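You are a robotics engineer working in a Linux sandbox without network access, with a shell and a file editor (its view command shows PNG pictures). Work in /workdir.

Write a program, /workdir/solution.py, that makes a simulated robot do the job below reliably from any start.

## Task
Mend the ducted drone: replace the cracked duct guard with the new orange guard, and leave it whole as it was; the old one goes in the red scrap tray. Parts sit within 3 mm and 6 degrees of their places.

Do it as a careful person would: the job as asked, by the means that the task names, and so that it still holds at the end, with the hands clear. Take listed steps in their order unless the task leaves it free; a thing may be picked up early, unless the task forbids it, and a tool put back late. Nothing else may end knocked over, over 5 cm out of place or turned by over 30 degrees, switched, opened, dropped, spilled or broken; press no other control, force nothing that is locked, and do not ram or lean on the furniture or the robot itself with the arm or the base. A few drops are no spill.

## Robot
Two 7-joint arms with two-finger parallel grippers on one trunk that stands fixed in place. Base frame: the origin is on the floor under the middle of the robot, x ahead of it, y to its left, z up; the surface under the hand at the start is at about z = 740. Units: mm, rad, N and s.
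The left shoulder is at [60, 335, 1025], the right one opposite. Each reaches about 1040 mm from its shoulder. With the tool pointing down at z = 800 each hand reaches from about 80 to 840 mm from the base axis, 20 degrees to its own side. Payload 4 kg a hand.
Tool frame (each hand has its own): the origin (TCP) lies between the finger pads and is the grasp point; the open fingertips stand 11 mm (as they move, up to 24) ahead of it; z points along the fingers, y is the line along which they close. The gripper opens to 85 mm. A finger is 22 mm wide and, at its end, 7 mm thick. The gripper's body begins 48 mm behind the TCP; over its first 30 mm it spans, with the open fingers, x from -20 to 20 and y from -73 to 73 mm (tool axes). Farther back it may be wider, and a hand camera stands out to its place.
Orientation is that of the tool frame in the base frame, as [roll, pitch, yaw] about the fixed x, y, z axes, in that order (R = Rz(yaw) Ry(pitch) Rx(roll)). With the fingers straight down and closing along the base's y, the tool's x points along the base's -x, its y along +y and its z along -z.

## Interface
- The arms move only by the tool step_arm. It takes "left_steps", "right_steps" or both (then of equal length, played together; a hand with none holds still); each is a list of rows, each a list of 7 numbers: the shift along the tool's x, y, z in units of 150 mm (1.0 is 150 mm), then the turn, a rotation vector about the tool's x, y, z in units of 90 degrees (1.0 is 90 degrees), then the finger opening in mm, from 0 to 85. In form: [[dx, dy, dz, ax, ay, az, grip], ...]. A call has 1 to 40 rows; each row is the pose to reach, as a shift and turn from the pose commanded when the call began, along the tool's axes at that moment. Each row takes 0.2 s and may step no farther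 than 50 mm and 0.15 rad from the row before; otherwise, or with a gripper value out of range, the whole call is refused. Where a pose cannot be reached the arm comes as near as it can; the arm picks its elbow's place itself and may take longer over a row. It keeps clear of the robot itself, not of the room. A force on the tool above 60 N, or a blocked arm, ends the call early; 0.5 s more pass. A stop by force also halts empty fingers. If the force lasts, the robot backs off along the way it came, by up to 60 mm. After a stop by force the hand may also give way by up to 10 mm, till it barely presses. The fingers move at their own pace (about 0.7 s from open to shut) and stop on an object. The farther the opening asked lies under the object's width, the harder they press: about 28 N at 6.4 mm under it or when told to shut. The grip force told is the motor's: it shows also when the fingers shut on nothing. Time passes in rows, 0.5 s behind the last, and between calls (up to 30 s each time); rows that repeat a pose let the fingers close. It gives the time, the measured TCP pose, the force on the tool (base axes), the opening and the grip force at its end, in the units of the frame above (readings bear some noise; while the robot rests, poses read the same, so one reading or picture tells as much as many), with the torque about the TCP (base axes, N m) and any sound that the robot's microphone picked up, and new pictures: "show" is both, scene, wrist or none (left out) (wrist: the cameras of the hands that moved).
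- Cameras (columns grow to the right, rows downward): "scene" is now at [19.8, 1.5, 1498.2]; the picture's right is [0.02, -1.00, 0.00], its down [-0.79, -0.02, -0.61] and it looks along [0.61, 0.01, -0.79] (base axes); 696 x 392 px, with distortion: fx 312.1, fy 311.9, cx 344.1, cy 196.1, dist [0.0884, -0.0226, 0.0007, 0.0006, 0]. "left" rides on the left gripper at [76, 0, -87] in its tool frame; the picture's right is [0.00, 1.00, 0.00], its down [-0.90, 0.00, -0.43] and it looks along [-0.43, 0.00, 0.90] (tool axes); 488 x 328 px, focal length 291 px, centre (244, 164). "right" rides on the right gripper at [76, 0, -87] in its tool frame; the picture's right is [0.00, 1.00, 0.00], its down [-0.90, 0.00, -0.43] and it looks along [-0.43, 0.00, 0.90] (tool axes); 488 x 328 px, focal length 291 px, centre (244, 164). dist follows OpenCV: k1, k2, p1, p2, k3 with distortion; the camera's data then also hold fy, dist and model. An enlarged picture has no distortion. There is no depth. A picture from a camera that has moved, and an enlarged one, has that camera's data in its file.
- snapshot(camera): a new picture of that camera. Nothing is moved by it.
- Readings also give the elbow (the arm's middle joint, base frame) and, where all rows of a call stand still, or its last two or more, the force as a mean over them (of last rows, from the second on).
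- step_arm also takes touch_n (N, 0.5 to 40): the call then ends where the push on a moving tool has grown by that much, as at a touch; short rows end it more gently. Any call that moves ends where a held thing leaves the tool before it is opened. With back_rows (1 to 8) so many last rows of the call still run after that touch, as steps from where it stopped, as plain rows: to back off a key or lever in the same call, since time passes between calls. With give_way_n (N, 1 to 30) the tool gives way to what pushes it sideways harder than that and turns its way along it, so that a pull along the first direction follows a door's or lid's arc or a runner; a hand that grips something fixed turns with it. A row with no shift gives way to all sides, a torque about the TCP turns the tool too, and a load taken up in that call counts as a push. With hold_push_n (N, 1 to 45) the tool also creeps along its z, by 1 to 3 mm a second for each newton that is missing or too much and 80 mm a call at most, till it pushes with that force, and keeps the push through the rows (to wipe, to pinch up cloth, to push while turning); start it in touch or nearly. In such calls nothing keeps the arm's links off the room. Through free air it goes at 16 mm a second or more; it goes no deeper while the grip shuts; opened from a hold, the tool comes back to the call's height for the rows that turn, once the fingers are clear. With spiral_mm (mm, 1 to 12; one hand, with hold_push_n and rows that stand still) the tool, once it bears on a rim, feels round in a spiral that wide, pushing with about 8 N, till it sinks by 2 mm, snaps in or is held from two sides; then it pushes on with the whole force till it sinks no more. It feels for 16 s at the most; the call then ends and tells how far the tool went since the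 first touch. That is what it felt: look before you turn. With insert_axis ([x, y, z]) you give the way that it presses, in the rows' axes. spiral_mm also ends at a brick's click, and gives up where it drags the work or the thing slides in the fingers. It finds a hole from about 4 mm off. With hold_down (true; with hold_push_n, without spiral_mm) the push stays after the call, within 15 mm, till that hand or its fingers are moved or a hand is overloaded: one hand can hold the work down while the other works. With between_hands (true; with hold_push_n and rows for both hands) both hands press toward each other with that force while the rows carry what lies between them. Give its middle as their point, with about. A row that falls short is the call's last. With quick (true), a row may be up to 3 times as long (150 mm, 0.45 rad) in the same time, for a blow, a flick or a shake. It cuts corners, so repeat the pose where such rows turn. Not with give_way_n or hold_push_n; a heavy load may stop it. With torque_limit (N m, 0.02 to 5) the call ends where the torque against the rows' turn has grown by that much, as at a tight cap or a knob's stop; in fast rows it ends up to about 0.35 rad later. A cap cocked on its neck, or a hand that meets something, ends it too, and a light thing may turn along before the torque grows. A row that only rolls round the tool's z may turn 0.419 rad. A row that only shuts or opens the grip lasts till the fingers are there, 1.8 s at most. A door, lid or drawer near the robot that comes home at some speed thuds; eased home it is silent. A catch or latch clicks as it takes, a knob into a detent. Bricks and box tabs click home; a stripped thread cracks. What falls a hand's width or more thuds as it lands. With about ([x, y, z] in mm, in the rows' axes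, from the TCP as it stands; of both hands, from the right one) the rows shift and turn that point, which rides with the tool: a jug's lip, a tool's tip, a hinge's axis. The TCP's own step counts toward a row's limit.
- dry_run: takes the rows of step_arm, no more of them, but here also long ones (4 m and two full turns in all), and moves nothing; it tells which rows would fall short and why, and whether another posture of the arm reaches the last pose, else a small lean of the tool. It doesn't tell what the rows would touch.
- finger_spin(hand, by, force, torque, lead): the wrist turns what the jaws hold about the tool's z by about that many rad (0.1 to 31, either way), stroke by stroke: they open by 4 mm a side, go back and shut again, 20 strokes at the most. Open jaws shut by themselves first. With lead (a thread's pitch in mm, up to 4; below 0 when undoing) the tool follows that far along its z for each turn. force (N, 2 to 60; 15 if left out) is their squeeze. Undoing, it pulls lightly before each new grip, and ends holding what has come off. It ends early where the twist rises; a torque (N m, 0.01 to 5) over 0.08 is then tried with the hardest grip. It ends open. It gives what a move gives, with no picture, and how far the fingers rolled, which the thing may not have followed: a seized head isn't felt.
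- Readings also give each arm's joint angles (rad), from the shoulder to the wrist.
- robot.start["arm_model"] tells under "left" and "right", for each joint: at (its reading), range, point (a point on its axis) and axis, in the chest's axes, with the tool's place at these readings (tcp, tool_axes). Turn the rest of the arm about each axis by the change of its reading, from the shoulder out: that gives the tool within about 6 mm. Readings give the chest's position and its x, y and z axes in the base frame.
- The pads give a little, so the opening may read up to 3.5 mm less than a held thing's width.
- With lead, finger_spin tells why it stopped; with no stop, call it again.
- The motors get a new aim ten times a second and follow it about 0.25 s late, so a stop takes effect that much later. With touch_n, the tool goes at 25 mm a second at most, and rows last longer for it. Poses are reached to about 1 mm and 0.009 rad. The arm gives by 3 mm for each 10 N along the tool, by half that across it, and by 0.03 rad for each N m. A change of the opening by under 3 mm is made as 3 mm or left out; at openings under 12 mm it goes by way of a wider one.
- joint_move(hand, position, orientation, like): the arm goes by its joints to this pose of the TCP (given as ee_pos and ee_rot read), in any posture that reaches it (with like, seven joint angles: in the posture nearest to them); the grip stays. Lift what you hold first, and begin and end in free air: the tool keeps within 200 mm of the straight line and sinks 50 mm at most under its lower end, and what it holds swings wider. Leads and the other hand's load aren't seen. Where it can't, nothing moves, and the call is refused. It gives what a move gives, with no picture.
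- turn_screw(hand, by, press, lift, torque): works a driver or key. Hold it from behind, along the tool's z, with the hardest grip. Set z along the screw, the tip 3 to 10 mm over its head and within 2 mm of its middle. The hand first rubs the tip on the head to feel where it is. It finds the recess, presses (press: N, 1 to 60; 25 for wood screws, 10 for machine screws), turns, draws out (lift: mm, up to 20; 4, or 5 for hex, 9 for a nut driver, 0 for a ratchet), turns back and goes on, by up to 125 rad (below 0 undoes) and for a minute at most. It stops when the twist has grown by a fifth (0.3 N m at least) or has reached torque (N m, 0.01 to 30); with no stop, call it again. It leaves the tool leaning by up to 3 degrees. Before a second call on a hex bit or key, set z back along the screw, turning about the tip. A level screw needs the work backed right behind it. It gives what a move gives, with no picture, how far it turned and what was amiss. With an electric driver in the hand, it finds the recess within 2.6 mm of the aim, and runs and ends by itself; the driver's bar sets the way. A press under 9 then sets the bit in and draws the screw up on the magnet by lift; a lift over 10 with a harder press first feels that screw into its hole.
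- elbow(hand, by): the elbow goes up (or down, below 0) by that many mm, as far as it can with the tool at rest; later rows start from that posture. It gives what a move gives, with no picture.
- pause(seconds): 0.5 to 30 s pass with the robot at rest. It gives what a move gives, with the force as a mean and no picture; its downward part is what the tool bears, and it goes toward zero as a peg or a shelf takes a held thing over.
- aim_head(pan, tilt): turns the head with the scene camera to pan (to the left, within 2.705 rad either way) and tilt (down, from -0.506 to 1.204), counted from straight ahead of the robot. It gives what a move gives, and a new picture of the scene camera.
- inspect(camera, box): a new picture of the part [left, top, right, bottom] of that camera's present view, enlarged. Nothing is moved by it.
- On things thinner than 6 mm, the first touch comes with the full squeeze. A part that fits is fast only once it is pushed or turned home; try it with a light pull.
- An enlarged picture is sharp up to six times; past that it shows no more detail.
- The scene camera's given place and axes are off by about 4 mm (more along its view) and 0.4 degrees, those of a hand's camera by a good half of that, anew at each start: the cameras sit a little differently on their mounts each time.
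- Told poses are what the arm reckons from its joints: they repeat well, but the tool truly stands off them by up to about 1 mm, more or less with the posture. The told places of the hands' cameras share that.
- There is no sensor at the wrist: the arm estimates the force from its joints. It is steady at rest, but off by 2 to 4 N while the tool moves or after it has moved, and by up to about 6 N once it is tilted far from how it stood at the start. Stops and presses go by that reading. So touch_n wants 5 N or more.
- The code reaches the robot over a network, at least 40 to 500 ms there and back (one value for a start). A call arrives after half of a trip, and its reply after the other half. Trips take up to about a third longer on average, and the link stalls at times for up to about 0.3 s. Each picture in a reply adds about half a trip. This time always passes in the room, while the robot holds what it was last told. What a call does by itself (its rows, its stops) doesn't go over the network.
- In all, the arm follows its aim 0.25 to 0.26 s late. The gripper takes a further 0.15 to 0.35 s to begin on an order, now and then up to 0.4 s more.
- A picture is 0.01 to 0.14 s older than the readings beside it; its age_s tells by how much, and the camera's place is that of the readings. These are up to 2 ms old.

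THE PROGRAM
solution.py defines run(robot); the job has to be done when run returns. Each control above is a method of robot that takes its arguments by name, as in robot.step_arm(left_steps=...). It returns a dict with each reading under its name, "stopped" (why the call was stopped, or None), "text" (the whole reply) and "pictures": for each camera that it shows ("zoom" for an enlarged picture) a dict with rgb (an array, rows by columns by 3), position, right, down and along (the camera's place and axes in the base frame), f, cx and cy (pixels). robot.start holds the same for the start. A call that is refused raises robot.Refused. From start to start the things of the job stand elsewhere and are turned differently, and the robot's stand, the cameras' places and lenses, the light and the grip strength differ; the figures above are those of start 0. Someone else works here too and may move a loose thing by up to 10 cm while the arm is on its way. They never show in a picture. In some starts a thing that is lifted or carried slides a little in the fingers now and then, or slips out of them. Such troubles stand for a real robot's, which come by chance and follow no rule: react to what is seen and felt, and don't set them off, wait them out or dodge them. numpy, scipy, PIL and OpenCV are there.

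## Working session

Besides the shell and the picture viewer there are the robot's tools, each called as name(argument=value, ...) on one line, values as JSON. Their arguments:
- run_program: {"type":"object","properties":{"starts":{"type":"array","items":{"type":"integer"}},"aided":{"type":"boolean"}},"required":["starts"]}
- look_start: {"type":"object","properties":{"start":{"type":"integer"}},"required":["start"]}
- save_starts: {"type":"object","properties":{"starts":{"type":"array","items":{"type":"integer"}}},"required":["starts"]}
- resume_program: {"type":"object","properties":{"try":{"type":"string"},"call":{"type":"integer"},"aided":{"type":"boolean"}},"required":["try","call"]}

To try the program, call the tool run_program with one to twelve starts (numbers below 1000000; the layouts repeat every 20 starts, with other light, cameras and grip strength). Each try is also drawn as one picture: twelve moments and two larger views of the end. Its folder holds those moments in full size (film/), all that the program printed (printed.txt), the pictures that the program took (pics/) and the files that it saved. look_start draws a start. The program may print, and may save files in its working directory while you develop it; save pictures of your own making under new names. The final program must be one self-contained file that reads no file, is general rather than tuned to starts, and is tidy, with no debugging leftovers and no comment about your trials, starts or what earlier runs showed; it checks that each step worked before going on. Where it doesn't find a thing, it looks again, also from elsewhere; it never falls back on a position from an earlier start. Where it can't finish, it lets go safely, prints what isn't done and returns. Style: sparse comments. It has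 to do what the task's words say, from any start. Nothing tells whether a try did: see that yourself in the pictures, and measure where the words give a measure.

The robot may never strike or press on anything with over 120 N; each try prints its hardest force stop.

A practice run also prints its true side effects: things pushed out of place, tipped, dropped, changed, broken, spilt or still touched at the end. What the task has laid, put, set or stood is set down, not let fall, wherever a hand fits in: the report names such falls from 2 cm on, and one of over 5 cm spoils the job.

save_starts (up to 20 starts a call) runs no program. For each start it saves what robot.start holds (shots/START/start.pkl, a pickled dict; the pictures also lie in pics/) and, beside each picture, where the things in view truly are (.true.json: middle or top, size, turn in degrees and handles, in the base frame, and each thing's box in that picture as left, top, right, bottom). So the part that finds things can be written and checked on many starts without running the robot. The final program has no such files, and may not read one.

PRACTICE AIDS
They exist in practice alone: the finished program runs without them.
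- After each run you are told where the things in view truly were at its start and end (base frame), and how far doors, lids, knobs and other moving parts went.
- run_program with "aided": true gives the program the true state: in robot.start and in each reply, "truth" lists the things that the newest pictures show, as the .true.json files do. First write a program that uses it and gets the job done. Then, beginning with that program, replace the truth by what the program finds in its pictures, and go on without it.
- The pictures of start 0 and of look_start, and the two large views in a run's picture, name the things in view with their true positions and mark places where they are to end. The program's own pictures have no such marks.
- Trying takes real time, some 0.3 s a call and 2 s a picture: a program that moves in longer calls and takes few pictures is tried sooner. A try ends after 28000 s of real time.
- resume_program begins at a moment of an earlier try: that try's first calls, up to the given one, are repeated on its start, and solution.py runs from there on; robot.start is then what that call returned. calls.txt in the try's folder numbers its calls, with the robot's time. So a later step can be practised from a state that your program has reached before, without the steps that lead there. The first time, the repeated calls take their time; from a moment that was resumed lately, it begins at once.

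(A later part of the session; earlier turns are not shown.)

run_program(starts=[100,101,102,103,104,105,106,107,108,109,110,111])

```text
start 100: the program ran to its end; ended at 411 s after 254 calls; force stops 0; side effects: none; picture: runs/035_start100/film.png
truly, at the start (base frame, mm): orange guard middle [664.0, 227.0, 760.0], turned -121.0 degrees; green propeller middle [615.0, -62.0, 803.0], turned -90.0 degrees; white propeller middle [615.0, 28.0, 803.0], turned -90.0 degrees; green propeller middle [525.0, 28.0, 803.0], turned -90.0 degrees; white propeller middle [525.0, -62.0, 803.0], turned -90.0 degrees; blue camera canopy middle [570.0, -10.0, 815.0], turned -90.0 degrees; cracked duct guard middle [570.0, -10.0, 793.0], turned -90.0 degrees; red scrap tray top [575.0, -260.0, 752.0], turned -90.0 degrees; red scrap tray middle [575.0, -260.0, 759.0], turned -90.0 degrees; ducted drone middle [570.0, -10.0, 778.0], turned -90.0 degrees; beige repair board middle [605.0, -10.0, 744.0], turned -90.0 degrees
truly, at the end (base frame, mm): orange guard middle [571.0, -10.0, 793.0], turned -180.0 degrees; green propeller middle [616.0, -61.0, 803.0], turned -90.0 degrees; white propeller middle [616.0, 29.0, 803.0], turned -90.0 degrees; green propeller middle [526.0, 29.0, 803.0], turned -90.0 degrees; white propeller middle [526.0, -61.0, 803.0], turned -91.0 degrees; blue camera canopy middle [571.0, -9.0, 815.0], turned -91.0 degrees; cracked duct guard middle [576.0, -259.0, 764.0], turned -90.0 degrees; red scrap tray top [575.0, -260.0, 752.0], turned -90.0 degrees; red scrap tray middle [575.0, -260.0, 759.0], turned -90.0 degrees; green swab tube middle [425.0, 705.0, 780.0], turned -90.0 degrees

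start 101: the program ran to its end; ended at 436 s after 261 calls; force stops 0; side effects: none; picture: runs/035_start101/film.png
truly, at the start (base frame, mm): orange guard middle [495.0, 288.0, 760.0], turned 154.0 degrees; green propeller middle [615.0, -62.0, 803.0], turned -90.0 degrees; white propeller middle [615.0, 28.0, 803.0], turned -90.0 degrees; green propeller middle [525.0, 28.0, 803.0], turned -90.0 degrees; white propeller middle [525.0, -62.0, 803.0], turned -90.0 degrees; blue camera canopy middle [570.0, -10.0, 815.0], turned -90.0 degrees; cracked duct guard middle [570.0, -10.0, 793.0], turned -90.0 degrees; red scrap tray top [575.0, -260.0, 752.0], turned -90.0 degrees; ducted drone middle [570.0, -10.0, 778.0], turned -90.0 degrees; red scrap tray middle [575.0, -260.0, 759.0], turned -90.0 degrees; beige repair board middle [605.0, -10.0, 744.0], turned -90.0 degrees
truly, at the end (base frame, mm): orange guard middle [571.0, -9.0, 793.0], turned 90.0 degrees; green propeller middle [616.0, -61.0, 803.0], turned -89.0 degrees; white propeller middle [616.0, 29.0, 803.0], turned -90.0 degrees; green propeller middle [526.0, 29.0, 803.0], turned -89.0 degrees; white propeller middle [526.0, -61.0, 803.0], turned -90.0 degrees; blue camera canopy middle [571.0, -9.0, 815.0], turned -89.0 degrees; cracked duct guard middle [577.0, -260.0, 764.0], turned -90.0 degrees; red scrap tray top [575.0, -260.0, 752.0], turned -90.0 degrees; red scrap tray middle [575.0, -260.0, 759.0], turned -90.0 degrees; green swab tube middle [425.0, 705.0, 780.0], turned -90.0 degrees

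start 102: the program ran to its end; ended at 445 s after 272 calls; force stops 0; side effects: none; picture: runs/035_start102/film.png
truly, at the start (base frame, mm): orange guard middle [590.0, 238.0, 760.0], turned 159.0 degrees; green propeller middle [715.0, -112.0, 803.0], turned -90.0 degrees; white propeller middle [715.0, -22.0, 803.0], turned -90.0 degrees; green propeller middle [625.0, -22.0, 803.0], turned -90.0 degrees; white propeller middle [625.0, -112.0, 803.0], turned -90.0 degrees; blue camera canopy middle [670.0, -60.0, 815.0], turned -90.0 degrees; cracked duct guard middle [670.0, -60.0, 793.0], turned -90.0 degrees; red scrap tray top [675.0, -310.0, 752.0], turned -90.0 degrees; red scrap tray middle [675.0, -310.0, 759.0], turned -90.0 degrees; ducted drone middle [670.0, -60.0, 778.0], turned -90.0 degrees; beige repair board middle [705.0, -60.0, 744.0], turned -90.0 degrees
truly, at the end (base frame, mm): orange guard middle [671.0, -60.0, 793.0], turned 90.0 degrees; green propeller middle [716.0, -111.0, 803.0], turned -90.0 degrees; white propeller middle [716.0, -21.0, 803.0], turned -91.0 degrees; green propeller middle [626.0, -21.0, 803.0], turned -90.0 degrees; white propeller middle [626.0, -111.0, 803.0], turned -90.0 degrees; blue camera canopy middle [671.0, -59.0, 815.0], turned -90.0 degrees; cracked duct guard middle [676.0, -310.0, 764.0], turned -90.0 degrees; red scrap tray top [675.0, -310.0, 752.0], turned -90.0 degrees; green swab tube middle [525.0, 655.0, 780.0], turned -90.0 degrees; red scrap tray middle [675.0, -310.0, 759.0], turned -90.0 degrees; blue spray bottle middle [525.0, 720.0, 787.0], turned -90.0 degrees

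start 103: the program ran to its end; ended at 499 s after 258 calls; force stops 0; side effects: none; picture: runs/035_start103/film.png
truly, at the start (base frame, mm): orange guard middle [465.0, 342.0, 760.0], turned -153.0 degrees; green propeller middle [615.0, 38.0, 803.0], turned -90.0 degrees; white propeller middle [615.0, 128.0, 803.0], turned -90.0 degrees; green propeller middle [525.0, 128.0, 803.0], turned -90.0 degrees; white propeller middle [525.0, 38.0, 803.0], turned -90.0 degrees; blue camera canopy middle [570.0, 90.0, 815.0], turned -90.0 degrees; cracked duct guard middle [570.0, 90.0, 793.0], turned -90.0 degrees; red scrap tray top [575.0, -160.0, 752.0], turned -90.0 degrees; red scrap tray middle [575.0, -160.0, 759.0], turned -90.0 degrees; ducted drone middle [570.0, 90.0, 778.0], turned -90.0 degrees; beige repair board middle [605.0, 90.0, 744.0], turned -90.0 degrees
truly, at the end (base frame, mm): orange guard middle [571.0, 90.0, 793.0], turned -180.0 degrees; green propeller middle [616.0, 38.0, 803.0], turned -90.0 degrees; white propeller middle [616.0, 128.0, 803.0], turned -90.0 degrees; green propeller middle [526.0, 128.0, 803.0], turned -90.0 degrees; white propeller middle [526.0, 38.0, 803.0], turned -90.0 degrees; blue camera canopy middle [571.0, 90.0, 815.0], turned -89.0 degrees; cracked duct guard middle [576.0, -161.0, 764.0], turned -90.0 degrees; red scrap tray top [575.0, -160.0, 752.0], turned -90.0 degrees; red scrap tray middle [575.0, -160.0, 759.0], turned -90.0 degrees; ducted drone middle [571.0, 90.0, 778.0], turned -90.0 degrees; beige repair board middle [605.0, 90.0, 744.0], turned -90.0 degrees

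start 104: the program ran to its end; ended at 403 s after 273 calls; force stops 0; side effects: none; picture: runs/035_start104/film.png
truly, at the start (base frame, mm): orange guard middle [568.0, 157.0, 760.0], turned 136.0 degrees; green propeller middle [715.0, -112.0, 803.0], turned -90.0 degrees; white propeller middle [715.0, -22.0, 803.0], turned -90.0 degrees; green propeller middle [625.0, -22.0, 803.0], turned -90.0 degrees; white propeller middle [625.0, -112.0, 803.0], turned -90.0 degrees; blue camera canopy middle [670.0, -60.0, 815.0], turned -90.0 degrees; cracked duct guard middle [670.0, -60.0, 793.0], turned -90.0 degrees; red scrap tray top [675.0, -310.0, 752.0], turned -90.0 degrees; red scrap tray middle [675.0, -310.0, 759.0], turned -90.0 degrees; ducted drone middle [670.0, -60.0, 778.0], turned -90.0 degrees; beige repair board middle [705.0, -60.0, 744.0], turned -90.0 degrees
truly, at the end (base frame, mm): orange guard middle [671.0, -59.0, 793.0], turned 90.0 degrees; green propeller middle [716.0, -111.0, 803.0], turned -90.0 degrees; white propeller middle [715.0, -21.0, 803.0], turned -90.0 degrees; green propeller middle [626.0, -22.0, 803.0], turned -90.0 degrees; white propeller middle [626.0, -112.0, 803.0], turned -90.0 degrees; blue camera canopy middle [671.0, -60.0, 815.0], turned -90.0 degrees; cracked duct guard middle [676.0, -310.0, 764.0], turned -90.0 degrees; red scrap tray top [675.0, -310.0, 752.0], turned -90.0 degrees; green swab tube middle [525.0, 655.0, 780.0], turned -90.0 degrees; red scrap tray middle [675.0, -310.0, 759.0], turned -90.0 degrees; blue spray bottle middle [525.0, 720.0, 787.0], turned -90.0 degrees

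start 105: the program ran to its end; ended at 398 s after 255 calls; force stops 0; side effects: none; picture: runs/035_start105/film.png
truly, at the start (base frame, mm): orange guard middle [591.0, 230.0, 760.0], turned -49.0 degrees; green propeller middle [715.0, -62.0, 803.0], turned -90.0 degrees; white propeller middle [715.0, 28.0, 803.0], turned -90.0 degrees; green propeller middle [625.0, 28.0, 803.0], turned -90.0 degrees; white propeller middle [625.0, -62.0, 803.0], turned -90.0 degrees; blue camera canopy middle [670.0, -10.0, 815.0], turned -90.0 degrees; cracked duct guard middle [670.0, -10.0, 793.0], turned -90.0 degrees; red scrap tray top [675.0, -260.0, 752.0], turned -90.0 degrees; red scrap tray middle [675.0, -260.0, 759.0], turned -90.0 degrees; ducted drone middle [670.0, -10.0, 778.0], turned -90.0 degrees; beige repair board middle [705.0, -10.0, 744.0], turned -90.0 degrees
truly, at the end (base frame, mm): orange guard middle [671.0, -10.0, 793.0], turned -90.0 degrees; green propeller middle [716.0, -61.0, 803.0], turned -89.0 degrees; white propeller middle [716.0, 29.0, 803.0], turned -91.0 degrees; green propeller middle [626.0, 29.0, 803.0], turned -90.0 degrees; white propeller middle [626.0, -61.0, 803.0], turned -90.0 degrees; blue camera canopy middle [671.0, -9.0, 815.0], turned -90.0 degrees; cracked duct guard middle [677.0, -259.0, 764.0], turned -90.0 degrees; red scrap tray top [675.0, -260.0, 752.0], turned -90.0 degrees; red scrap tray middle [675.0, -260.0, 759.0], turned -90.0 degrees; green swab tube middle [525.0, 705.0, 780.0], turned -90.0 degrees

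start 106: the program ran to its end; ended at 426 s after 256 calls; force stops 0; side effects: none; picture: runs/035_start106/film.png
truly, at the start (base frame, mm): orange guard middle [591.0, 291.0, 760.0], turned 137.0 degrees; green propeller middle [615.0, -12.0, 803.0], turned -90.0 degrees; white propeller middle [615.0, 78.0, 803.0], turned -90.0 degrees; green propeller middle [525.0, 78.0, 803.0], turned -90.0 degrees; white propeller middle [525.0, -12.0, 803.0], turned -90.0 degrees; blue camera canopy middle [570.0, 40.0, 815.0], turned -90.0 degrees; cracked duct guard middle [570.0, 40.0, 793.0], turned -90.0 degrees; red scrap tray top [575.0, -210.0, 752.0], turned -90.0 degrees; red scrap tray middle [575.0, -210.0, 759.0], turned -90.0 degrees; ducted drone middle [570.0, 40.0, 778.0], turned -90.0 degrees; beige repair board middle [605.0, 40.0, 744.0], turned -90.0 degrees; drone leaflet middle [898.0, -27.0, 873.0], turned -88.0 degrees
truly, at the end (base frame, mm): orange guard middle [571.0, 40.0, 793.0], turned 90.0 degrees; green propeller middle [616.0, -12.0, 803.0], turned -89.0 degrees; white propeller middle [616.0, 78.0, 803.0], turned -90.0 degrees; green propeller middle [526.0, 77.0, 803.0], turned -90.0 degrees; white propeller middle [526.0, -13.0, 803.0], turned -91.0 degrees; blue camera canopy middle [571.0, 39.0, 815.0], turned -89.0 degrees; cracked duct guard middle [576.0, -209.0, 764.0], turned -90.0 degrees; red scrap tray top [575.0, -210.0, 752.0], turned -90.0 degrees; red scrap tray middle [575.0, -210.0, 759.0], turned -90.0 degrees; green swab tube middle [425.0, 755.0, 780.0], turned -90.0 degrees; ducted drone middle [571.0, 39.0, 778.0], turned -90.0 degrees

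start 107: the program ran to its end; ended at 408 s after 262 calls; force stops 0; side effects: none; picture: runs/035_start107/film.png
truly, at the start (base frame, mm): orange guard middle [549.0, 249.0, 760.0], turned 139.0 degrees; green propeller middle [615.0, -62.0, 803.0], turned -90.0 degrees; white propeller middle [615.0, 28.0, 803.0], turned -90.0 degrees; green propeller middle [525.0, 28.0, 803.0], turned -90.0 degrees; white propeller middle [525.0, -62.0, 803.0], turned -90.0 degrees; blue camera canopy middle [570.0, -10.0, 815.0], turned -90.0 degrees; cracked duct guard middle [570.0, -10.0, 793.0], turned -90.0 degrees; red scrap tray top [575.0, -260.0, 752.0], turned -90.0 degrees; red scrap tray middle [575.0, -260.0, 759.0], turned -90.0 degrees; ducted drone middle [570.0, -10.0, 778.0], turned -90.0 degrees; beige repair board middle [605.0, -10.0, 744.0], turned -90.0 degrees
truly, at the end (base frame, mm): orange guard middle [571.0, -10.0, 793.0], turned 90.0 degrees; green propeller middle [616.0, -61.0, 803.0], turned -89.0 degrees; white propeller middle [615.0, 29.0, 803.0], turned -90.0 degrees; green propeller middle [526.0, 28.0, 803.0], turned -90.0 degrees; white propeller middle [526.0, -62.0, 803.0], turned -90.0 degrees; blue camera canopy middle [571.0, -10.0, 815.0], turned -88.0 degrees; cracked duct guard middle [577.0, -260.0, 764.0], turned -90.0 degrees; red scrap tray top [575.0, -260.0, 752.0], turned -90.0 degrees; red scrap tray middle [575.0, -260.0, 759.0], turned -90.0 degrees; green swab tube middle [425.0, 705.0, 780.0], turned -90.0 degrees; blue spray bottle middle [425.0, 770.0, 787.0], turned -90.0 degrees

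start 108: the program ran to its end; ended at 522 s after 254 calls; force stops 0; side effects: none; picture: runs/035_start108/film.png
truly, at the start (base frame, mm): orange guard middle [519.0, 364.0, 760.0], turned -121.0 degrees; green propeller middle [615.0, -12.0, 803.0], turned -90.0 degrees; white propeller middle [615.0, 78.0, 803.0], turned -90.0 degrees; green propeller middle [525.0, 78.0, 803.0], turned -90.0 degrees; white propeller middle [525.0, -12.0, 803.0], turned -90.0 degrees; blue camera canopy middle [570.0, 40.0, 815.0], turned -90.0 degrees; cracked duct guard middle [570.0, 40.0, 793.0], turned -90.0 degrees; red scrap tray top [575.0, -210.0, 752.0], turned -90.0 degrees; ducted drone middle [570.0, 40.0, 778.0], turned -90.0 degrees; red scrap tray middle [575.0, -210.0, 759.0], turned -90.0 degrees; beige repair board middle [605.0, 40.0, 744.0], turned -90.0 degrees
truly, at the end (base frame, mm): orange guard middle [571.0, 39.0, 793.0], turned -180.0 degrees; green propeller middle [616.0, -12.0, 803.0], turned -89.0 degrees; white propeller middle [616.0, 78.0, 803.0], turned -90.0 degrees; green propeller middle [526.0, 78.0, 803.0], turned -90.0 degrees; white propeller middle [526.0, -12.0, 803.0], turned -90.0 degrees; blue camera canopy middle [571.0, 39.0, 815.0], turned -89.0 degrees; cracked duct guard middle [576.0, -210.0, 764.0], turned -90.0 degrees; red scrap tray top [575.0, -210.0, 752.0], turned -90.0 degrees; red scrap tray middle [575.0, -210.0, 759.0], turned -90.0 degrees; green swab tube middle [425.0, 755.0, 780.0], turned -90.0 degrees; ducted drone middle [571.0, 39.0, 778.0], turned -90.0 degrees

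start 109: the program ran to its end; ended at 386 s after 259 calls; force stops 0; side effects: none; picture: runs/035_start109/film.png
truly, at the start (base frame, mm): orange guard middle [597.0, 242.0, 760.0], turned -45.0 degrees; green propeller middle [615.0, -62.0, 803.0], turned -90.0 degrees; white propeller middle [615.0, 28.0, 803.0], turned -90.0 degrees; green propeller middle [525.0, 28.0, 803.0], turned -90.0 degrees; white propeller middle [525.0, -62.0, 803.0], turned -90.0 degrees; blue camera canopy middle [570.0, -10.0, 815.0], turned -90.0 degrees; cracked duct guard middle [570.0, -10.0, 793.0], turned -90.0 degrees; red scrap tray top [575.0, -260.0, 752.0], turned -90.0 degrees; red scrap tray middle [575.0, -260.0, 759.0], turned -90.0 degrees; ducted drone middle [570.0, -10.0, 778.0], turned -90.0 degrees; beige repair board middle [605.0, -10.0, 744.0], turned -90.0 degrees; drone leaflet middle [921.0, -136.0, 873.0], turned -90.0 degrees
truly, at the end (base frame, mm): orange guard middle [571.0, -9.0, 793.0], turned -90.0 degrees; green propeller middle [616.0, -61.0, 803.0], turned -90.0 degrees; white propeller middle [616.0, 29.0, 803.0], turned -90.0 degrees; green propeller middle [526.0, 29.0, 803.0], turned -90.0 degrees; white propeller middle [526.0, -61.0, 803.0], turned -90.0 degrees; blue camera canopy middle [571.0, -9.0, 815.0], turned -89.0 degrees; cracked duct guard middle [577.0, -260.0, 764.0], turned -90.0 degrees; red scrap tray top [575.0, -260.0, 752.0], turned -90.0 degrees; red scrap tray middle [575.0, -260.0, 759.0], turned -90.0 degrees; green swab tube middle [425.0, 705.0, 780.0], turned -90.0 degrees

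start 110: the program ran to its end; ended at 411 s after 262 calls; force stops 0; side effects: none; picture: runs/035_start110/film.png
truly, at the start (base frame, mm): orange guard middle [624.0, 266.0, 760.0], turned 77.0 degrees; green propeller middle [715.0, 38.0, 803.0], turned -90.0 degrees; white propeller middle [715.0, 128.0, 803.0], turned -90.0 degrees; green propeller middle [625.0, 128.0, 803.0], turned -90.0 degrees; white propeller middle [625.0, 38.0, 803.0], turned -90.0 degrees; blue camera canopy middle [670.0, 90.0, 815.0], turned -90.0 degrees; cracked duct guard middle [670.0, 90.0, 793.0], turned -90.0 degrees; red scrap tray top [675.0, -160.0, 752.0], turned -90.0 degrees; red scrap tray middle [675.0, -160.0, 759.0], turned -90.0 degrees; ducted drone middle [670.0, 90.0, 778.0], turned -90.0 degrees; beige repair board middle [705.0, 90.0, 744.0], turned -90.0 degrees
truly, at the end (base frame, mm): orange guard middle [671.0, 90.0, 793.0], turned 90.0 degrees; green propeller middle [716.0, 39.0, 803.0], turned -90.0 degrees; white propeller middle [716.0, 129.0, 803.0], turned -90.0 degrees; green propeller middle [626.0, 128.0, 803.0], turned -90.0 degrees; white propeller middle [626.0, 38.0, 803.0], turned -90.0 degrees; blue camera canopy middle [671.0, 90.0, 815.0], turned -89.0 degrees; cracked duct guard middle [677.0, -158.0, 764.0], turned -90.0 degrees; red scrap tray top [675.0, -160.0, 752.0], turned -90.0 degrees; red scrap tray middle [675.0, -160.0, 759.0], turned -90.0 degrees

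start 111: the program ran to its end; ended at 518 s after 280 calls; force stops 0; side effects: none; picture: runs/035_start111/film.png
truly, at the start (base frame, mm): orange guard middle [564.0, 201.0, 760.0], turned -143.0 degrees; green propeller middle [665.0, -112.0, 803.0], turned -90.0 degrees; white propeller middle [665.0, -22.0, 803.0], turned -90.0 degrees; green propeller middle [575.0, -22.0, 803.0], turned -90.0 degrees; white propeller middle [575.0, -112.0, 803.0], turned -90.0 degrees; blue camera canopy middle [620.0, -60.0, 815.0], turned -90.0 degrees; cracked duct guard middle [620.0, -60.0, 793.0], turned -90.0 degrees; red scrap tray top [625.0, -310.0, 752.0], turned -90.0 degrees; ducted drone middle [620.0, -60.0, 778.0], turned -90.0 degrees; red scrap tray middle [625.0, -310.0, 759.0], turned -90.0 degrees; beige repair board middle [655.0, -60.0, 744.0], turned -90.0 degrees
truly, at the end (base frame, mm): orange guard middle [622.0, -59.0, 793.0], turned 90.0 degrees; green propeller middle [666.0, -111.0, 803.0], turned -90.0 degrees; white propeller middle [666.0, -21.0, 803.0], turned -90.0 degrees; green propeller middle [576.0, -21.0, 803.0], turned -90.0 degrees; white propeller middle [576.0, -111.0, 803.0], turned -90.0 degrees; blue camera canopy middle [621.0, -59.0, 815.0], turned -90.0 degrees; cracked duct guard middle [628.0, -309.0, 764.0], turned -90.0 degrees; red scrap tray top [625.0, -310.0, 752.0], turned -90.0 degrees; red scrap tray middle [625.0, -310.0, 759.0], turned -90.0 degrees; green swab tube middle [475.0, 655.0, 780.0], turned -90.0 degrees; blue spray bottle middle [475.0, 720.0, 787.0], turned -90.0 degrees
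Once more, as the orange guard slipped out of the fingers
```

```bash
cd /workdir; for d in runs/035_*; do echo "$d: $(cat $d/printed.txt 2>/dev/null | tr '\n' '|')"; done; ls runs/035_start111; grep -n -i "left the tool\|thud\|heard" runs/035_start111/calls.txt | head -30
```

```text
runs/035_start100: 
runs/035_start101: 
runs/035_start102: 
runs/035_start103: 
runs/035_start104: 
runs/035_start105: 
runs/035_start106: 
runs/035_start107: 
runs/035_start108: 
runs/035_start109: 
runs/035_start110: 
runs/035_start111: Once more, as the orange guard slipped out of the fingers|
calls.txt
film
film.png
pics
printed.txt
solution.py
```

View /workdir/runs/035_start111/film.png

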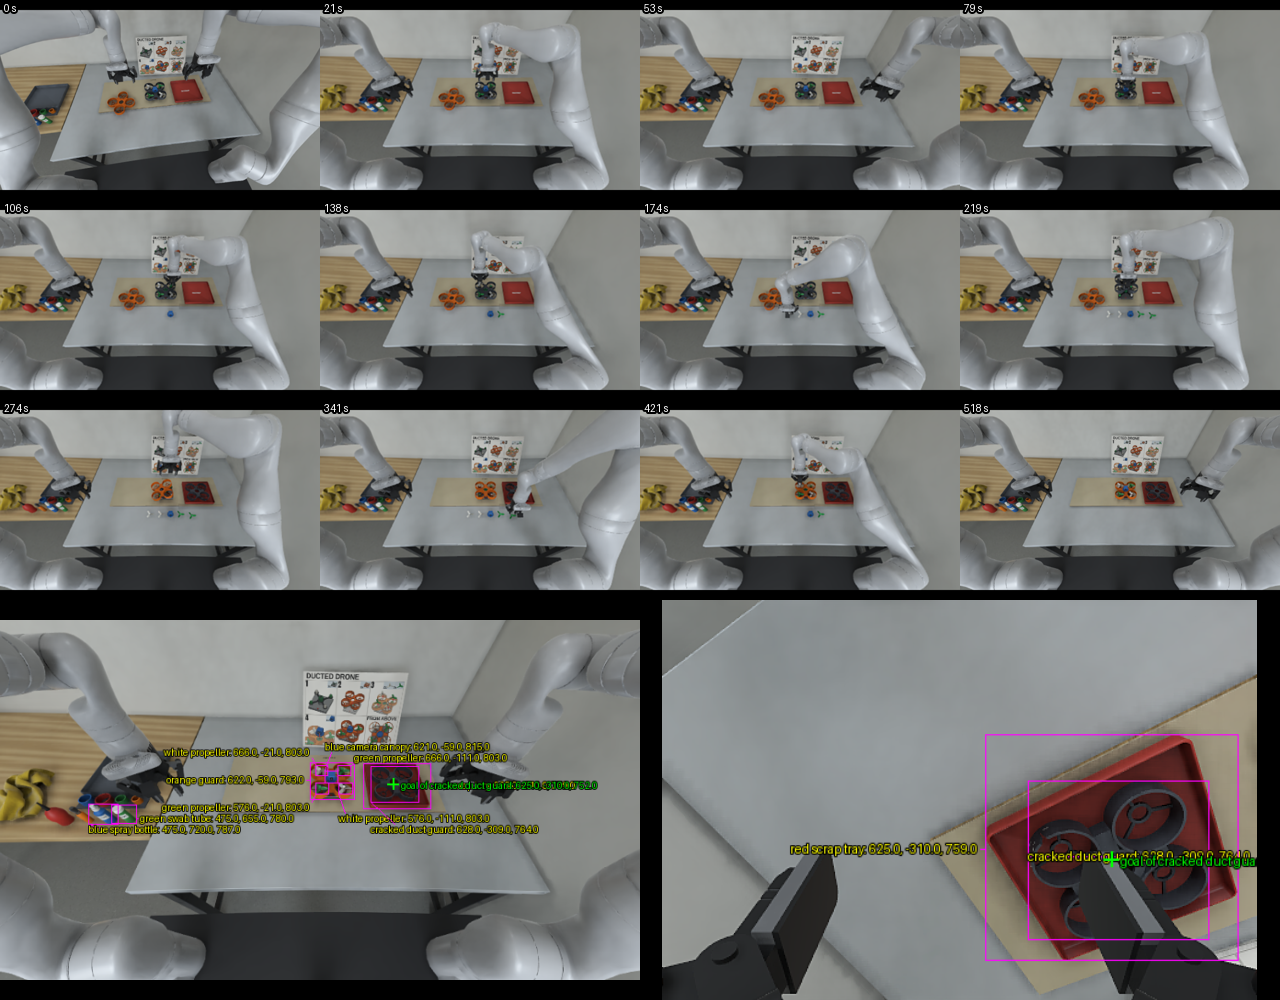

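```bash
cd /workdir; sed -n 120,175p runs/035_start111/calls.txt | cut -c1-200; ls runs/035_start111/pics | wc -l
```

```text
120 242.5 s inspect
121 244.2 s step_arm
122 246.0 s step_arm
123 246.9 s step_arm
124 249.4 s step_arm
125 251.4 s step_arm
126 251.7 s inspect
127 255.3 s step_arm
128 257.6 s step_arm
129 259.7 s step_arm
130 263.5 s joint_move
131 266.4 s step_arm
132 266.7 s inspect
133 274.3 s step_arm
134 274.6 s inspect
135 276.2 s step_arm
136 276.5 s inspect
137 283.7 s joint_move
138 287.3 s step_arm
139 288.8 s step_arm
140 289.1 s inspect
141 291.7 s step_arm
142 294.5 s step_arm
143 295.6 s step_arm
144 298.0 s step_arm
145 301.2 s step_arm
146 302.9 s step_arm
147 303.2 s inspect
148 305.0 s step_arm
149 305.3 s inspect
150 309.3 s step_arm
151 309.6 s inspect
152 312.0 s step_arm
153 312.3 s inspect
154 314.1 s step_arm
155 315.1 s step_arm
156 316.1 s step_arm
157 317.1 s step_arm
158 318.1 s step_arm
159 321.6 s step_arm
160 322.0 s inspect
161 324.6 s step_arm
162 326.8 s step_arm
163 328.2 s step_arm
164 329.6 s step_arm
165 333.3 s joint_move
166 336.3 s step_arm
167 336.6 s inspect
168 340.8 s step_arm
169 341.1 s inspect
170 342.7 s step_arm
171 344.1 s step_arm
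172 345.1 s step_arm
173 347.5 s step_arm
174 351.9 s step_arm
175 352.2 s inspect
148
```

run_program(starts=[112,113,114,115,116,117,118,119,2003,3047,4110,5226])

```text
start 112: the program ran to its end; ended at 403 s after 250 calls; force stops 0; side effects: none; picture: runs/036_start112/film.png
truly, at the start (base frame, mm): orange guard middle [598.0, 270.0, 760.0], turned 170.0 degrees; green propeller middle [665.0, -112.0, 803.0], turned -90.0 degrees; white propeller middle [665.0, -22.0, 803.0], turned -90.0 degrees; green propeller middle [575.0, -22.0, 803.0], turned -90.0 degrees; white propeller middle [575.0, -112.0, 803.0], turned -90.0 degrees; blue camera canopy middle [620.0, -60.0, 815.0], turned -90.0 degrees; cracked duct guard middle [620.0, -60.0, 793.0], turned -90.0 degrees; red scrap tray top [625.0, -310.0, 752.0], turned -90.0 degrees; ducted drone middle [620.0, -60.0, 778.0], turned -90.0 degrees; red scrap tray middle [625.0, -310.0, 759.0], turned -90.0 degrees; beige repair board middle [655.0, -60.0, 744.0], turned -90.0 degrees
truly, at the end (base frame, mm): orange guard middle [621.0, -60.0, 793.0], turned -180.0 degrees; green propeller middle [666.0, -111.0, 803.0], turned -89.0 degrees; white propeller middle [666.0, -21.0, 803.0], turned -90.0 degrees; green propeller middle [576.0, -22.0, 803.0], turned -89.0 degrees; white propeller middle [576.0, -112.0, 803.0], turned -90.0 degrees; blue camera canopy middle [621.0, -60.0, 815.0], turned -89.0 degrees; cracked duct guard middle [628.0, -310.0, 764.0], turned -90.0 degrees; red scrap tray top [625.0, -310.0, 752.0], turned -90.0 degrees; red scrap tray middle [625.0, -310.0, 759.0], turned -90.0 degrees; green swab tube middle [475.0, 655.0, 780.0],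 turned -90.0 degrees; blue spray bottle middle [475.0, 720.0, 787.0], turned -90.0 degrees

start 113: the program ran to its end; ended at 411 s after 245 calls; force stops 0; side effects: none; picture: runs/036_start113/film.png
truly, at the start (base frame, mm): orange guard middle [530.0, 287.0, 760.0], turned -112.0 degrees; green propeller middle [615.0, -62.0, 803.0], turned -90.0 degrees; white propeller middle [615.0, 28.0, 803.0], turned -90.0 degrees; green propeller middle [525.0, 28.0, 803.0], turned -90.0 degrees; white propeller middle [525.0, -62.0, 803.0], turned -90.0 degrees; blue camera canopy middle [570.0, -10.0, 815.0], turned -90.0 degrees; cracked duct guard middle [570.0, -10.0, 793.0], turned -90.0 degrees; red scrap tray top [575.0, -260.0, 752.0], turned -90.0 degrees; red scrap tray middle [575.0, -260.0, 759.0], turned -90.0 degrees; ducted drone middle [570.0, -10.0, 778.0], turned -90.0 degrees; beige repair board middle [605.0, -10.0, 744.0], turned -90.0 degrees
truly, at the end (base frame, mm): orange guard middle [571.0, -9.0, 793.0], turned -180.0 degrees; green propeller middle [616.0, -61.0, 803.0], turned -90.0 degrees; white propeller middle [616.0, 29.0, 803.0], turned -90.0 degrees; green propeller middle [526.0, 29.0, 803.0], turned -90.0 degrees; white propeller middle [526.0, -61.0, 803.0], turned -90.0 degrees; blue camera canopy middle [571.0, -9.0, 815.0], turned -89.0 degrees; cracked duct guard middle [577.0, -260.0, 764.0], turned -90.0 degrees; red scrap tray top [575.0, -260.0, 752.0], turned -90.0 degrees; red scrap tray middle [575.0, -260.0, 759.0], turned -90.0 degrees; green swab tube middle [425.0, 705.0, 780.0], turned -90.0 degrees

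start 114: the program ran to its end; ended at 606 s after 290 calls; force stops 0; side effects: none; picture: runs/036_start114/film.png
truly, at the start (base frame, mm): orange guard middle [624.0, 287.0, 760.0], turned 76.0 degrees; green propeller middle [615.0, -62.0, 803.0], turned -90.0 degrees; white propeller middle [615.0, 28.0, 803.0], turned -90.0 degrees; green propeller middle [525.0, 28.0, 803.0], turned -90.0 degrees; white propeller middle [525.0, -62.0, 803.0], turned -90.0 degrees; blue camera canopy middle [570.0, -10.0, 815.0], turned -90.0 degrees; cracked duct guard middle [570.0, -10.0, 793.0], turned -90.0 degrees; red scrap tray top [575.0, -260.0, 752.0], turned -90.0 degrees; ducted drone middle [570.0, -10.0, 778.0], turned -90.0 degrees; red scrap tray middle [575.0, -260.0, 759.0], turned -90.0 degrees; beige repair board middle [605.0, -10.0, 744.0], turned -90.0 degrees
truly, at the end (base frame, mm): orange guard middle [571.0, -10.0, 793.0], turned 0.0 degrees; green propeller middle [616.0, -61.0, 803.0], turned -90.0 degrees; white propeller middle [616.0, 29.0, 803.0], turned -90.0 degrees; green propeller middle [526.0, 29.0, 803.0], turned -90.0 degrees; white propeller middle [526.0, -61.0, 803.0], turned -90.0 degrees; blue camera canopy middle [571.0, -9.0, 815.0], turned -88.0 degrees; cracked duct guard middle [577.0, -259.0, 764.0], turned -90.0 degrees; red scrap tray top [575.0, -260.0, 752.0], turned -90.0 degrees; red scrap tray middle [575.0, -260.0, 759.0], turned -90.0 degrees; green swab tube middle [425.0, 705.0, 780.0], turned -90.0 degrees
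Once more, as the canopy slipped out of the fingers
Once more, as the orange guard slipped out of the fingers

start 115: the program ran to its end; ended at 497 s after 274 calls; force stops 0; side effects: none; picture: runs/036_start115/film.png
truly, at the start (base frame, mm): orange guard middle [603.0, 81.0, 760.0], turned -158.0 degrees; green propeller middle [665.0, -162.0, 803.0], turned -90.0 degrees; white propeller middle [665.0, -72.0, 803.0], turned -90.0 degrees; green propeller middle [575.0, -72.0, 803.0], turned -90.0 degrees; white propeller middle [575.0, -162.0, 803.0], turned -90.0 degrees; blue camera canopy middle [620.0, -110.0, 815.0], turned -90.0 degrees; cracked duct guard middle [620.0, -110.0, 793.0], turned -90.0 degrees; red scrap tray top [625.0, -360.0, 752.0], turned -90.0 degrees; red scrap tray middle [625.0, -360.0, 759.0], turned -90.0 degrees; ducted drone middle [620.0, -110.0, 778.0], turned -90.0 degrees
truly, at the end (base frame, mm): orange guard middle [621.0, -109.0, 793.0], turned -180.0 degrees; green propeller middle [666.0, -161.0, 803.0], turned -89.0 degrees; white propeller middle [666.0, -71.0, 803.0], turned -90.0 degrees; green propeller middle [576.0, -71.0, 803.0], turned -90.0 degrees; white propeller middle [576.0, -161.0, 803.0], turned -90.0 degrees; blue camera canopy middle [621.0, -109.0, 815.0], turned -91.0 degrees; cracked duct guard middle [627.0, -359.0, 764.0], turned -90.0 degrees; red scrap tray top [625.0, -360.0, 752.0], turned -90.0 degrees; green swab tube middle [475.0, 605.0, 780.0], turned -90.0 degrees; red scrap tray middle [625.0, -360.0, 759.0], turned -90.0 degrees; blue spray bottle middle [475.0, 670.0, 787.0], turned -90.0 degrees; ducted drone middle [621.0, -109.0, 778.0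], turned -90.0 degrees
Once more, as the white propeller slipped out of the fingers

start 116: the program ran to its end; ended at 449 s after 276 calls; force stops 0; side effects: none; picture: runs/036_start116/film.png
truly, at the start (base frame, mm): orange guard middle [577.0, 307.0, 760.0], turned 101.0 degrees; green propeller middle [715.0, -12.0, 803.0], turned -90.0 degrees; white propeller middle [715.0, 78.0, 803.0], turned -90.0 degrees; green propeller middle [625.0, 78.0, 803.0], turned -90.0 degrees; white propeller middle [625.0, -12.0, 803.0], turned -90.0 degrees; blue camera canopy middle [670.0, 40.0, 815.0], turned -90.0 degrees; cracked duct guard middle [670.0, 40.0, 793.0], turned -90.0 degrees; red scrap tray top [675.0, -210.0, 752.0], turned -90.0 degrees; red scrap tray middle [675.0, -210.0, 759.0], turned -90.0 degrees; ducted drone middle [670.0, 40.0, 778.0], turned -90.0 degrees; beige repair board middle [705.0, 40.0, 744.0], turned -90.0 degrees
truly, at the end (base frame, mm): orange guard middle [671.0, 40.0, 793.0], turned 0.0 degrees; green propeller middle [716.0, -12.0, 803.0], turned -89.0 degrees; white propeller middle [716.0, 78.0, 803.0], turned -90.0 degrees; green propeller middle [626.0, 78.0, 803.0], turned -90.0 degrees; white propeller middle [626.0, -12.0, 803.0], turned -90.0 degrees; blue camera canopy middle [671.0, 40.0, 815.0], turned -91.0 degrees; cracked duct guard middle [677.0, -210.0, 764.0], turned -90.0 degrees; red scrap tray top [675.0, -210.0, 752.0], turned -90.0 degrees; red scrap tray middle [675.0, -210.0, 759.0], turned -90.0 degrees
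Once more, as the orange guard slipped out of the fingers

start 117: the program ran to its end; ended at 442 s after 264 calls; force stops 0; side effects: none; picture: runs/036_start117/film.png
truly, at the start (base frame, mm): orange guard middle [592.0, 240.0, 760.0], turned -4.0 degrees; green propeller middle [665.0, -12.0, 803.0], turned -90.0 degrees; white propeller middle [665.0, 78.0, 803.0], turned -90.0 degrees; green propeller middle [575.0, 78.0, 803.0], turned -90.0 degrees; white propeller middle [575.0, -12.0, 803.0], turned -90.0 degrees; blue camera canopy middle [620.0, 40.0, 815.0], turned -90.0 degrees; cracked duct guard middle [620.0, 40.0, 793.0], turned -90.0 degrees; red scrap tray top [625.0, -210.0, 752.0], turned -90.0 degrees; red scrap tray middle [625.0, -210.0, 759.0], turned -90.0 degrees; ducted drone middle [620.0, 40.0, 778.0], turned -90.0 degrees; beige repair board middle [655.0, 40.0, 744.0], turned -90.0 degrees
truly, at the end (base frame, mm): orange guard middle [621.0, 40.0, 793.0], turned 0.0 degrees; green propeller middle [666.0, -12.0, 803.0], turned -90.0 degrees; white propeller middle [666.0, 78.0, 803.0], turned -90.0 degrees; green propeller middle [576.0, 78.0, 803.0], turned -90.0 degrees; white propeller middle [576.0, -12.0, 803.0], turned -90.0 degrees; blue camera canopy middle [621.0, 40.0, 815.0], turned -90.0 degrees; cracked duct guard middle [627.0, -210.0, 764.0], turned -90.0 degrees; red scrap tray top [625.0, -210.0, 752.0], turned -90.0 degrees; red scrap tray middle [625.0, -210.0, 759.0], turned -90.0 degrees; green swab tube middle [475.0, 755.0, 780.0], turned -90.0 degrees

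start 118: the program ran to its end; ended at 379 s after 245 calls; force stops 0; side effects: none; picture: runs/036_start118/film.png
truly, at the start (base frame, mm): orange guard middle [508.0, 240.0, 760.0], turned -109.0 degrees; green propeller middle [615.0, -62.0, 803.0], turned -90.0 degrees; white propeller middle [615.0, 28.0, 803.0], turned -90.0 degrees; green propeller middle [525.0, 28.0, 803.0], turned -90.0 degrees; white propeller middle [525.0, -62.0, 803.0], turned -90.0 degrees; blue camera canopy middle [570.0, -10.0, 815.0], turned -90.0 degrees; cracked duct guard middle [570.0, -10.0, 793.0], turned -90.0 degrees; red scrap tray top [575.0, -260.0, 752.0], turned -90.0 degrees; red scrap tray middle [575.0, -260.0, 759.0], turned -90.0 degrees; ducted drone middle [570.0, -10.0, 778.0], turned -90.0 degrees; beige repair board middle [605.0, -10.0, 744.0], turned -90.0 degrees
truly, at the end (base frame, mm): orange guard middle [571.0, -10.0, 793.0], turned -180.0 degrees; green propeller middle [616.0, -61.0, 803.0], turned -90.0 degrees; white propeller middle [616.0, 29.0, 803.0], turned -90.0 degrees; green propeller middle [526.0, 29.0, 803.0], turned -89.0 degrees; white propeller middle [526.0, -61.0, 803.0], turned -90.0 degrees; blue camera canopy middle [571.0, -10.0, 815.0], turned -89.0 degrees; cracked duct guard middle [576.0, -260.0, 764.0], turned -90.0 degrees; red scrap tray top [575.0, -260.0, 752.0], turned -90.0 degrees; red scrap tray middle [575.0, -260.0, 759.0], turned -90.0 degrees; green swab tube middle [425.0, 705.0, 780.0], turned -90.0 degrees; blue spray bottle middle [425.0, 770.0, 787.0], turned -90.0 degrees

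start 119: the program ran to its end; ended at 438 s after 254 calls; force stops 0; side effects: none; picture: runs/036_start119/film.png
truly, at the start (base frame, mm): orange guard middle [582.0, 262.0, 760.0], turned 152.0 degrees; green propeller middle [615.0, -62.0, 803.0], turned -90.0 degrees; white propeller middle [615.0, 28.0, 803.0], turned -90.0 degrees; green propeller middle [525.0, 28.0, 803.0], turned -90.0 degrees; white propeller middle [525.0, -62.0, 803.0], turned -90.0 degrees; blue camera canopy middle [570.0, -10.0, 815.0], turned -90.0 degrees; cracked duct guard middle [570.0, -10.0, 793.0], turned -90.0 degrees; red scrap tray top [575.0, -260.0, 752.0], turned -90.0 degrees; ducted drone middle [570.0, -10.0, 778.0], turned -90.0 degrees; red scrap tray middle [575.0, -260.0, 759.0], turned -90.0 degrees; beige repair board middle [605.0, -10.0, 744.0], turned -90.0 degrees
truly, at the end (base frame, mm): orange guard middle [571.0, -9.0, 793.0], turned 90.0 degrees; green propeller middle [616.0, -61.0, 803.0], turned -90.0 degrees; white propeller middle [616.0, 29.0, 803.0], turned -91.0 degrees; green propeller middle [526.0, 29.0, 803.0], turned -90.0 degrees; white propeller middle [526.0, -61.0, 803.0], turned -90.0 degrees; blue camera canopy middle [571.0, -9.0, 815.0], turned -89.0 degrees; cracked duct guard middle [576.0, -260.0, 764.0], turned -90.0 degrees; red scrap tray top [575.0, -260.0, 752.0], turned -90.0 degrees; red scrap tray middle [575.0, -260.0, 759.0], turned -90.0 degrees; green swab tube middle [425.0, 705.0, 780.0], turned -90.0 degrees

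start 2003: the program ran to its end; ended at 436 s after 255 calls; force stops 0; side effects: none; picture: runs/036_start2003/film.png
truly, at the start (base frame, mm): orange guard middle [465.0, 342.0, 760.0], turned -153.0 degrees; green propeller middle [615.0, 38.0, 803.0], turned -90.0 degrees; white propeller middle [615.0, 128.0, 803.0], turned -90.0 degrees; green propeller middle [525.0, 128.0, 803.0], turned -90.0 degrees; white propeller middle [525.0, 38.0, 803.0], turned -90.0 degrees; blue camera canopy middle [570.0, 90.0, 815.0], turned -90.0 degrees; cracked duct guard middle [570.0, 90.0, 793.0], turned -90.0 degrees; red scrap tray top [575.0, -160.0, 752.0], turned -90.0 degrees; red scrap tray middle [575.0, -160.0, 759.0], turned -90.0 degrees; ducted drone middle [570.0, 90.0, 778.0], turned -90.0 degrees; beige repair board middle [605.0, 90.0, 744.0], turned -90.0 degrees
truly, at the end (base frame, mm): orange guard middle [571.0, 90.0, 793.0], turned -180.0 degrees; green propeller middle [615.0, 38.0, 803.0], turned -90.0 degrees; white propeller middle [615.0, 128.0, 803.0], turned -90.0 degrees; green propeller middle [525.0, 128.0, 803.0], turned -90.0 degrees; white propeller middle [525.0, 38.0, 803.0], turned -90.0 degrees; blue camera canopy middle [570.0, 90.0, 815.0], turned -89.0 degrees; cracked duct guard middle [578.0, -160.0, 764.0], turned -90.0 degrees; red scrap tray top [575.0, -160.0, 752.0], turned -90.0 degrees; red scrap tray middle [575.0, -160.0, 759.0], turned -90.0 degrees; ducted drone middle [570.0, 90.0, 778.0], turned -90.0 degrees; beige repair board middle [605.0, 90.0, 744.0], turned -90.0 degrees

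start 3047: the program ran to its end; ended at 375 s after 247 calls; force stops 0; side effects: none; picture: runs/036_start3047/film.png
truly, at the start (base frame, mm): orange guard middle [549.0, 249.0, 760.0], turned 139.0 degrees; green propeller middle [615.0, -62.0, 803.0], turned -90.0 degrees; white propeller middle [615.0, 28.0, 803.0], turned -90.0 degrees; green propeller middle [525.0, 28.0, 803.0], turned -90.0 degrees; white propeller middle [525.0, -62.0, 803.0], turned -90.0 degrees; blue camera canopy middle [570.0, -10.0, 815.0], turned -90.0 degrees; cracked duct guard middle [570.0, -10.0, 793.0], turned -90.0 degrees; red scrap tray top [575.0, -260.0, 752.0], turned -90.0 degrees; ducted drone middle [570.0, -10.0, 778.0], turned -90.0 degrees; red scrap tray middle [575.0, -260.0, 759.0], turned -90.0 degrees; beige repair board middle [605.0, -10.0, 744.0], turned -90.0 degrees
truly, at the end (base frame, mm): orange guard middle [571.0, -10.0, 793.0], turned 90.0 degrees; green propeller middle [616.0, -61.0, 803.0], turned -89.0 degrees; white propeller middle [616.0, 29.0, 803.0], turned -90.0 degrees; green propeller middle [526.0, 29.0, 803.0], turned -90.0 degrees; white propeller middle [526.0, -61.0, 803.0], turned -90.0 degrees; blue camera canopy middle [571.0, -9.0, 815.0], turned -90.0 degrees; cracked duct guard middle [577.0, -260.0, 764.0], turned -90.0 degrees; red scrap tray top [575.0, -260.0, 752.0], turned -90.0 degrees; red scrap tray middle [575.0, -260.0, 759.0], turned -90.0 degrees; green swab tube middle [425.0, 705.0, 780.0], turned -90.0 degrees

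start 4110: the program ran to its end; ended at 418 s after 261 calls; force stops 0; side effects: none; picture: runs/036_start4110/film.png
truly, at the start (base frame, mm): orange guard middle [624.0, 266.0, 760.0], turned 77.0 degrees; green propeller middle [715.0, 38.0, 803.0], turned -90.0 degrees; white propeller middle [715.0, 128.0, 803.0], turned -90.0 degrees; green propeller middle [625.0, 128.0, 803.0], turned -90.0 degrees; white propeller middle [625.0, 38.0, 803.0], turned -90.0 degrees; blue camera canopy middle [670.0, 90.0, 815.0], turned -90.0 degrees; cracked duct guard middle [670.0, 90.0, 793.0], turned -90.0 degrees; red scrap tray top [675.0, -160.0, 752.0], turned -90.0 degrees; red scrap tray middle [675.0, -160.0, 759.0], turned -90.0 degrees; ducted drone middle [670.0, 90.0, 778.0], turned -90.0 degrees
truly, at the end (base frame, mm): orange guard middle [671.0, 90.0, 793.0], turned 90.0 degrees; green propeller middle [716.0, 39.0, 803.0], turned -89.0 degrees; white propeller middle [716.0, 129.0, 803.0], turned -90.0 degrees; green propeller middle [626.0, 128.0, 803.0], turned -89.0 degrees; white propeller middle [626.0, 38.0, 803.0], turned -90.0 degrees; blue camera canopy middle [671.0, 90.0, 815.0], turned -90.0 degrees; cracked duct guard middle [677.0, -159.0, 764.0], turned -90.0 degrees; red scrap tray top [675.0, -160.0, 752.0], turned -90.0 degrees; red scrap tray middle [675.0, -160.0, 759.0], turned -90.0 degrees

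start 5226: the program ran to its end; ended at 400 s after 252 calls; force stops 0; side effects: none; picture: runs/036_start5226/film.png
truly, at the start (base frame, mm): orange guard middle [591.0, 291.0, 760.0], turned 137.0 degrees; green propeller middle [615.0, -12.0, 803.0], turned -90.0 degrees; white propeller middle [615.0, 78.0, 803.0], turned -90.0 degrees; green propeller middle [525.0, 78.0, 803.0], turned -90.0 degrees; white propeller middle [525.0, -12.0, 803.0], turned -90.0 degrees; blue camera canopy middle [570.0, 40.0, 815.0], turned -90.0 degrees; cracked duct guard middle [570.0, 40.0, 793.0], turned -90.0 degrees; red scrap tray top [575.0, -210.0, 752.0], turned -90.0 degrees; red scrap tray middle [575.0, -210.0, 759.0], turned -90.0 degrees; ducted drone middle [570.0, 40.0, 778.0], turned -90.0 degrees; beige repair board middle [605.0, 40.0, 744.0], turned -90.0 degrees
truly, at the end (base frame, mm): orange guard middle [571.0, 39.0, 793.0], turned 90.0 degrees; green propeller middle [616.0, -12.0, 803.0], turned -90.0 degrees; white propeller middle [616.0, 78.0, 803.0], turned -90.0 degrees; green propeller middle [526.0, 78.0, 803.0], turned -90.0 degrees; white propeller middle [526.0, -12.0, 803.0], turned -90.0 degrees; blue camera canopy middle [571.0, 40.0, 815.0], turned -89.0 degrees; cracked duct guard middle [576.0, -209.0, 764.0], turned -90.0 degrees; red scrap tray top [575.0, -210.0, 752.0], turned -90.0 degrees; red scrap tray middle [575.0, -210.0, 759.0], turned -90.0 degrees; green swab tube middle [425.0, 755.0, 780.0], turned -90.0 degrees; ducted drone middle [571.0, 40.0, 778.0], turned -90.0 degrees
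```

```bash
cd /workdir; cp solution.py dev/final_v9.py; ls runs/036_start116/pics | tr '\n' ' ' | cut -c1-2500; echo; cat dev/mont.py; grep -l "slipped out" runs/0[23]*/log.txt | while read f; do echo "$f: $(grep -h '!! Trouble.*slipped' $f | awk '{$1="";$2="";$3="";print}' | sort -u | tr '\n' '|')"; done | cut -c1-220 | tail -40
```

```text
000_left.json 000_left.png 000_right.json 000_right.png 000_scene.json 000_scene.png 004_zoom.json 004_zoom.png 008_zoom.json 008_zoom.png 009_scene.json 009_scene.png 010_zoom.json 010_zoom.png 013_zoom.json 013_zoom.png 017_zoom.json 017_zoom.png 018_zoom.json 018_zoom.png 020_zoom.json 020_zoom.png 021_zoom.json 021_zoom.png 023_zoom.json 023_zoom.png 024_zoom.json 024_zoom.png 026_zoom.json 026_zoom.png 027_zoom.json 027_zoom.png 029_zoom.json 029_zoom.png 030_zoom.json 030_zoom.png 033_zoom.json 033_zoom.png 045_zoom.json 045_zoom.png 051_zoom.json 051_zoom.png 053_zoom.json 053_zoom.png 064_zoom.json 064_zoom.png 070_zoom.json 070_zoom.png 072_zoom.json 072_zoom.png 082_zoom.json 082_zoom.png 088_zoom.json 088_zoom.png 091_zoom.json 091_zoom.png 100_zoom.json 100_zoom.png 106_zoom.json 106_zoom.png 108_zoom.json 108_zoom.png 117_zoom.json 117_zoom.png 123_zoom.json 123_zoom.png 128_zoom.json 128_zoom.png 137_zoom.json 137_zoom.png 139_zoom.json 139_zoom.png 141_zoom.json 141_zoom.png 147_zoom.json 147_zoom.png 151_zoom.json 151_zoom.png 161_zoom.json 161_zoom.png 164_zoom.json 164_zoom.png 166_zoom.json 166_zoom.png 171_zoom.json 171_zoom.png 178_zoom.json 178_zoom.png 181_zoom.json 181_zoom.png 185_zoom.json 185_zoom.png 187_zoom.json 187_zoom.png 190_zoom.json 190_zoom.png 197_zoom.json 197_zoom.png 199_zoom.json 199_zoom.png 206_zoom.json 206_zoom.png 207_zoom.json 207_zoom.png 212_zoom.json 212_zoom.png 220_zoom.json 220_zoom.png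 226_zoom.json 226_zoom.png 227_zoom.json 227_zoom.png 232_zoom.json 232_zoom.png 234_zoom.json 234_zoom.png 241_zoom.json 241_zoom.png 248_zoom.json 248_zoom.png 249_zoom.json 249_zoom.png 252_zoom.json 252_zoom.png 259_zoom.json 259_zoom.png 266_zoom.json 266_zoom.png 267_zoom.json 267_zoom.png 276_zoom.json 276_zoom.png 284_zoom.json 284_zoom.png 290_zoom.json 290_zoom.png 291_zoom.json 291_zoom.png 301_zoom.json 301_zoom.png 310_zoom.json 310_zoom.png 314_zoom.json 314_zoom.png 

import sys
from PIL import Image, ImageDraw
# usage: mont.py out cols scale files...
out, cols, sc = sys.argv[1], int(sys.argv[2]), float(sys.argv[3])
fs = sys.argv[4:]
ims=[Image.open(f).convert('RGB') for f in fs]
ims=[i.resize((int(i.width*sc),int(i.height*sc)),Image.LANCZOS) for i in ims]
W=max(i.width for i in ims); H=max(i.height for i in ims)
m=Image.new('RGB',(W*cols,H*((len(ims)+cols-1)//cols)))
for k,i in enumerate(ims):
    ImageDraw.Draw(i).text((2,2),'/'.join(fs[k].split('/')[-3:]).replace('pics/',''),fill=(255,255,0))
    m.paste(i,((k%cols)*W,(k//cols)*H))
m.save(out)
runs/020_start42/log.txt:    park : the white propeller slipped out of the fingers|
runs/021_start18/log.txt:    scrap : the cracked guard slipped out of the fingers|
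runs/021_start19/log.txt:    fit : the orange guard slipped out of the fingers|
runs/021_start36/log.txt:    fit : the canopy slipped out of the fingers|
runs/025_start45/log.txt:    turn_up : the canopy slipped out of the fingers|
runs/027_start40/log.txt: 
runs/029_start66/log.txt:    fit : the orange guard slipped out of the fingers|
runs/029_start72/log.txt:    fit : the canopy slipped out of the fingers|
runs/031_start79/log.txt:    park : the green propeller slipped out of the fingers|
runs/032_start83/log.txt:    park : the white propeller slipped out of the fingers|
runs/032_start89/log.txt:    fit : the green propeller slipped out of the fingers|   pick_fallen : the green propeller slipped out of the fingers|
runs/032_start90/log.txt:    put_aside : the green propeller slipped out of the fingers|
```

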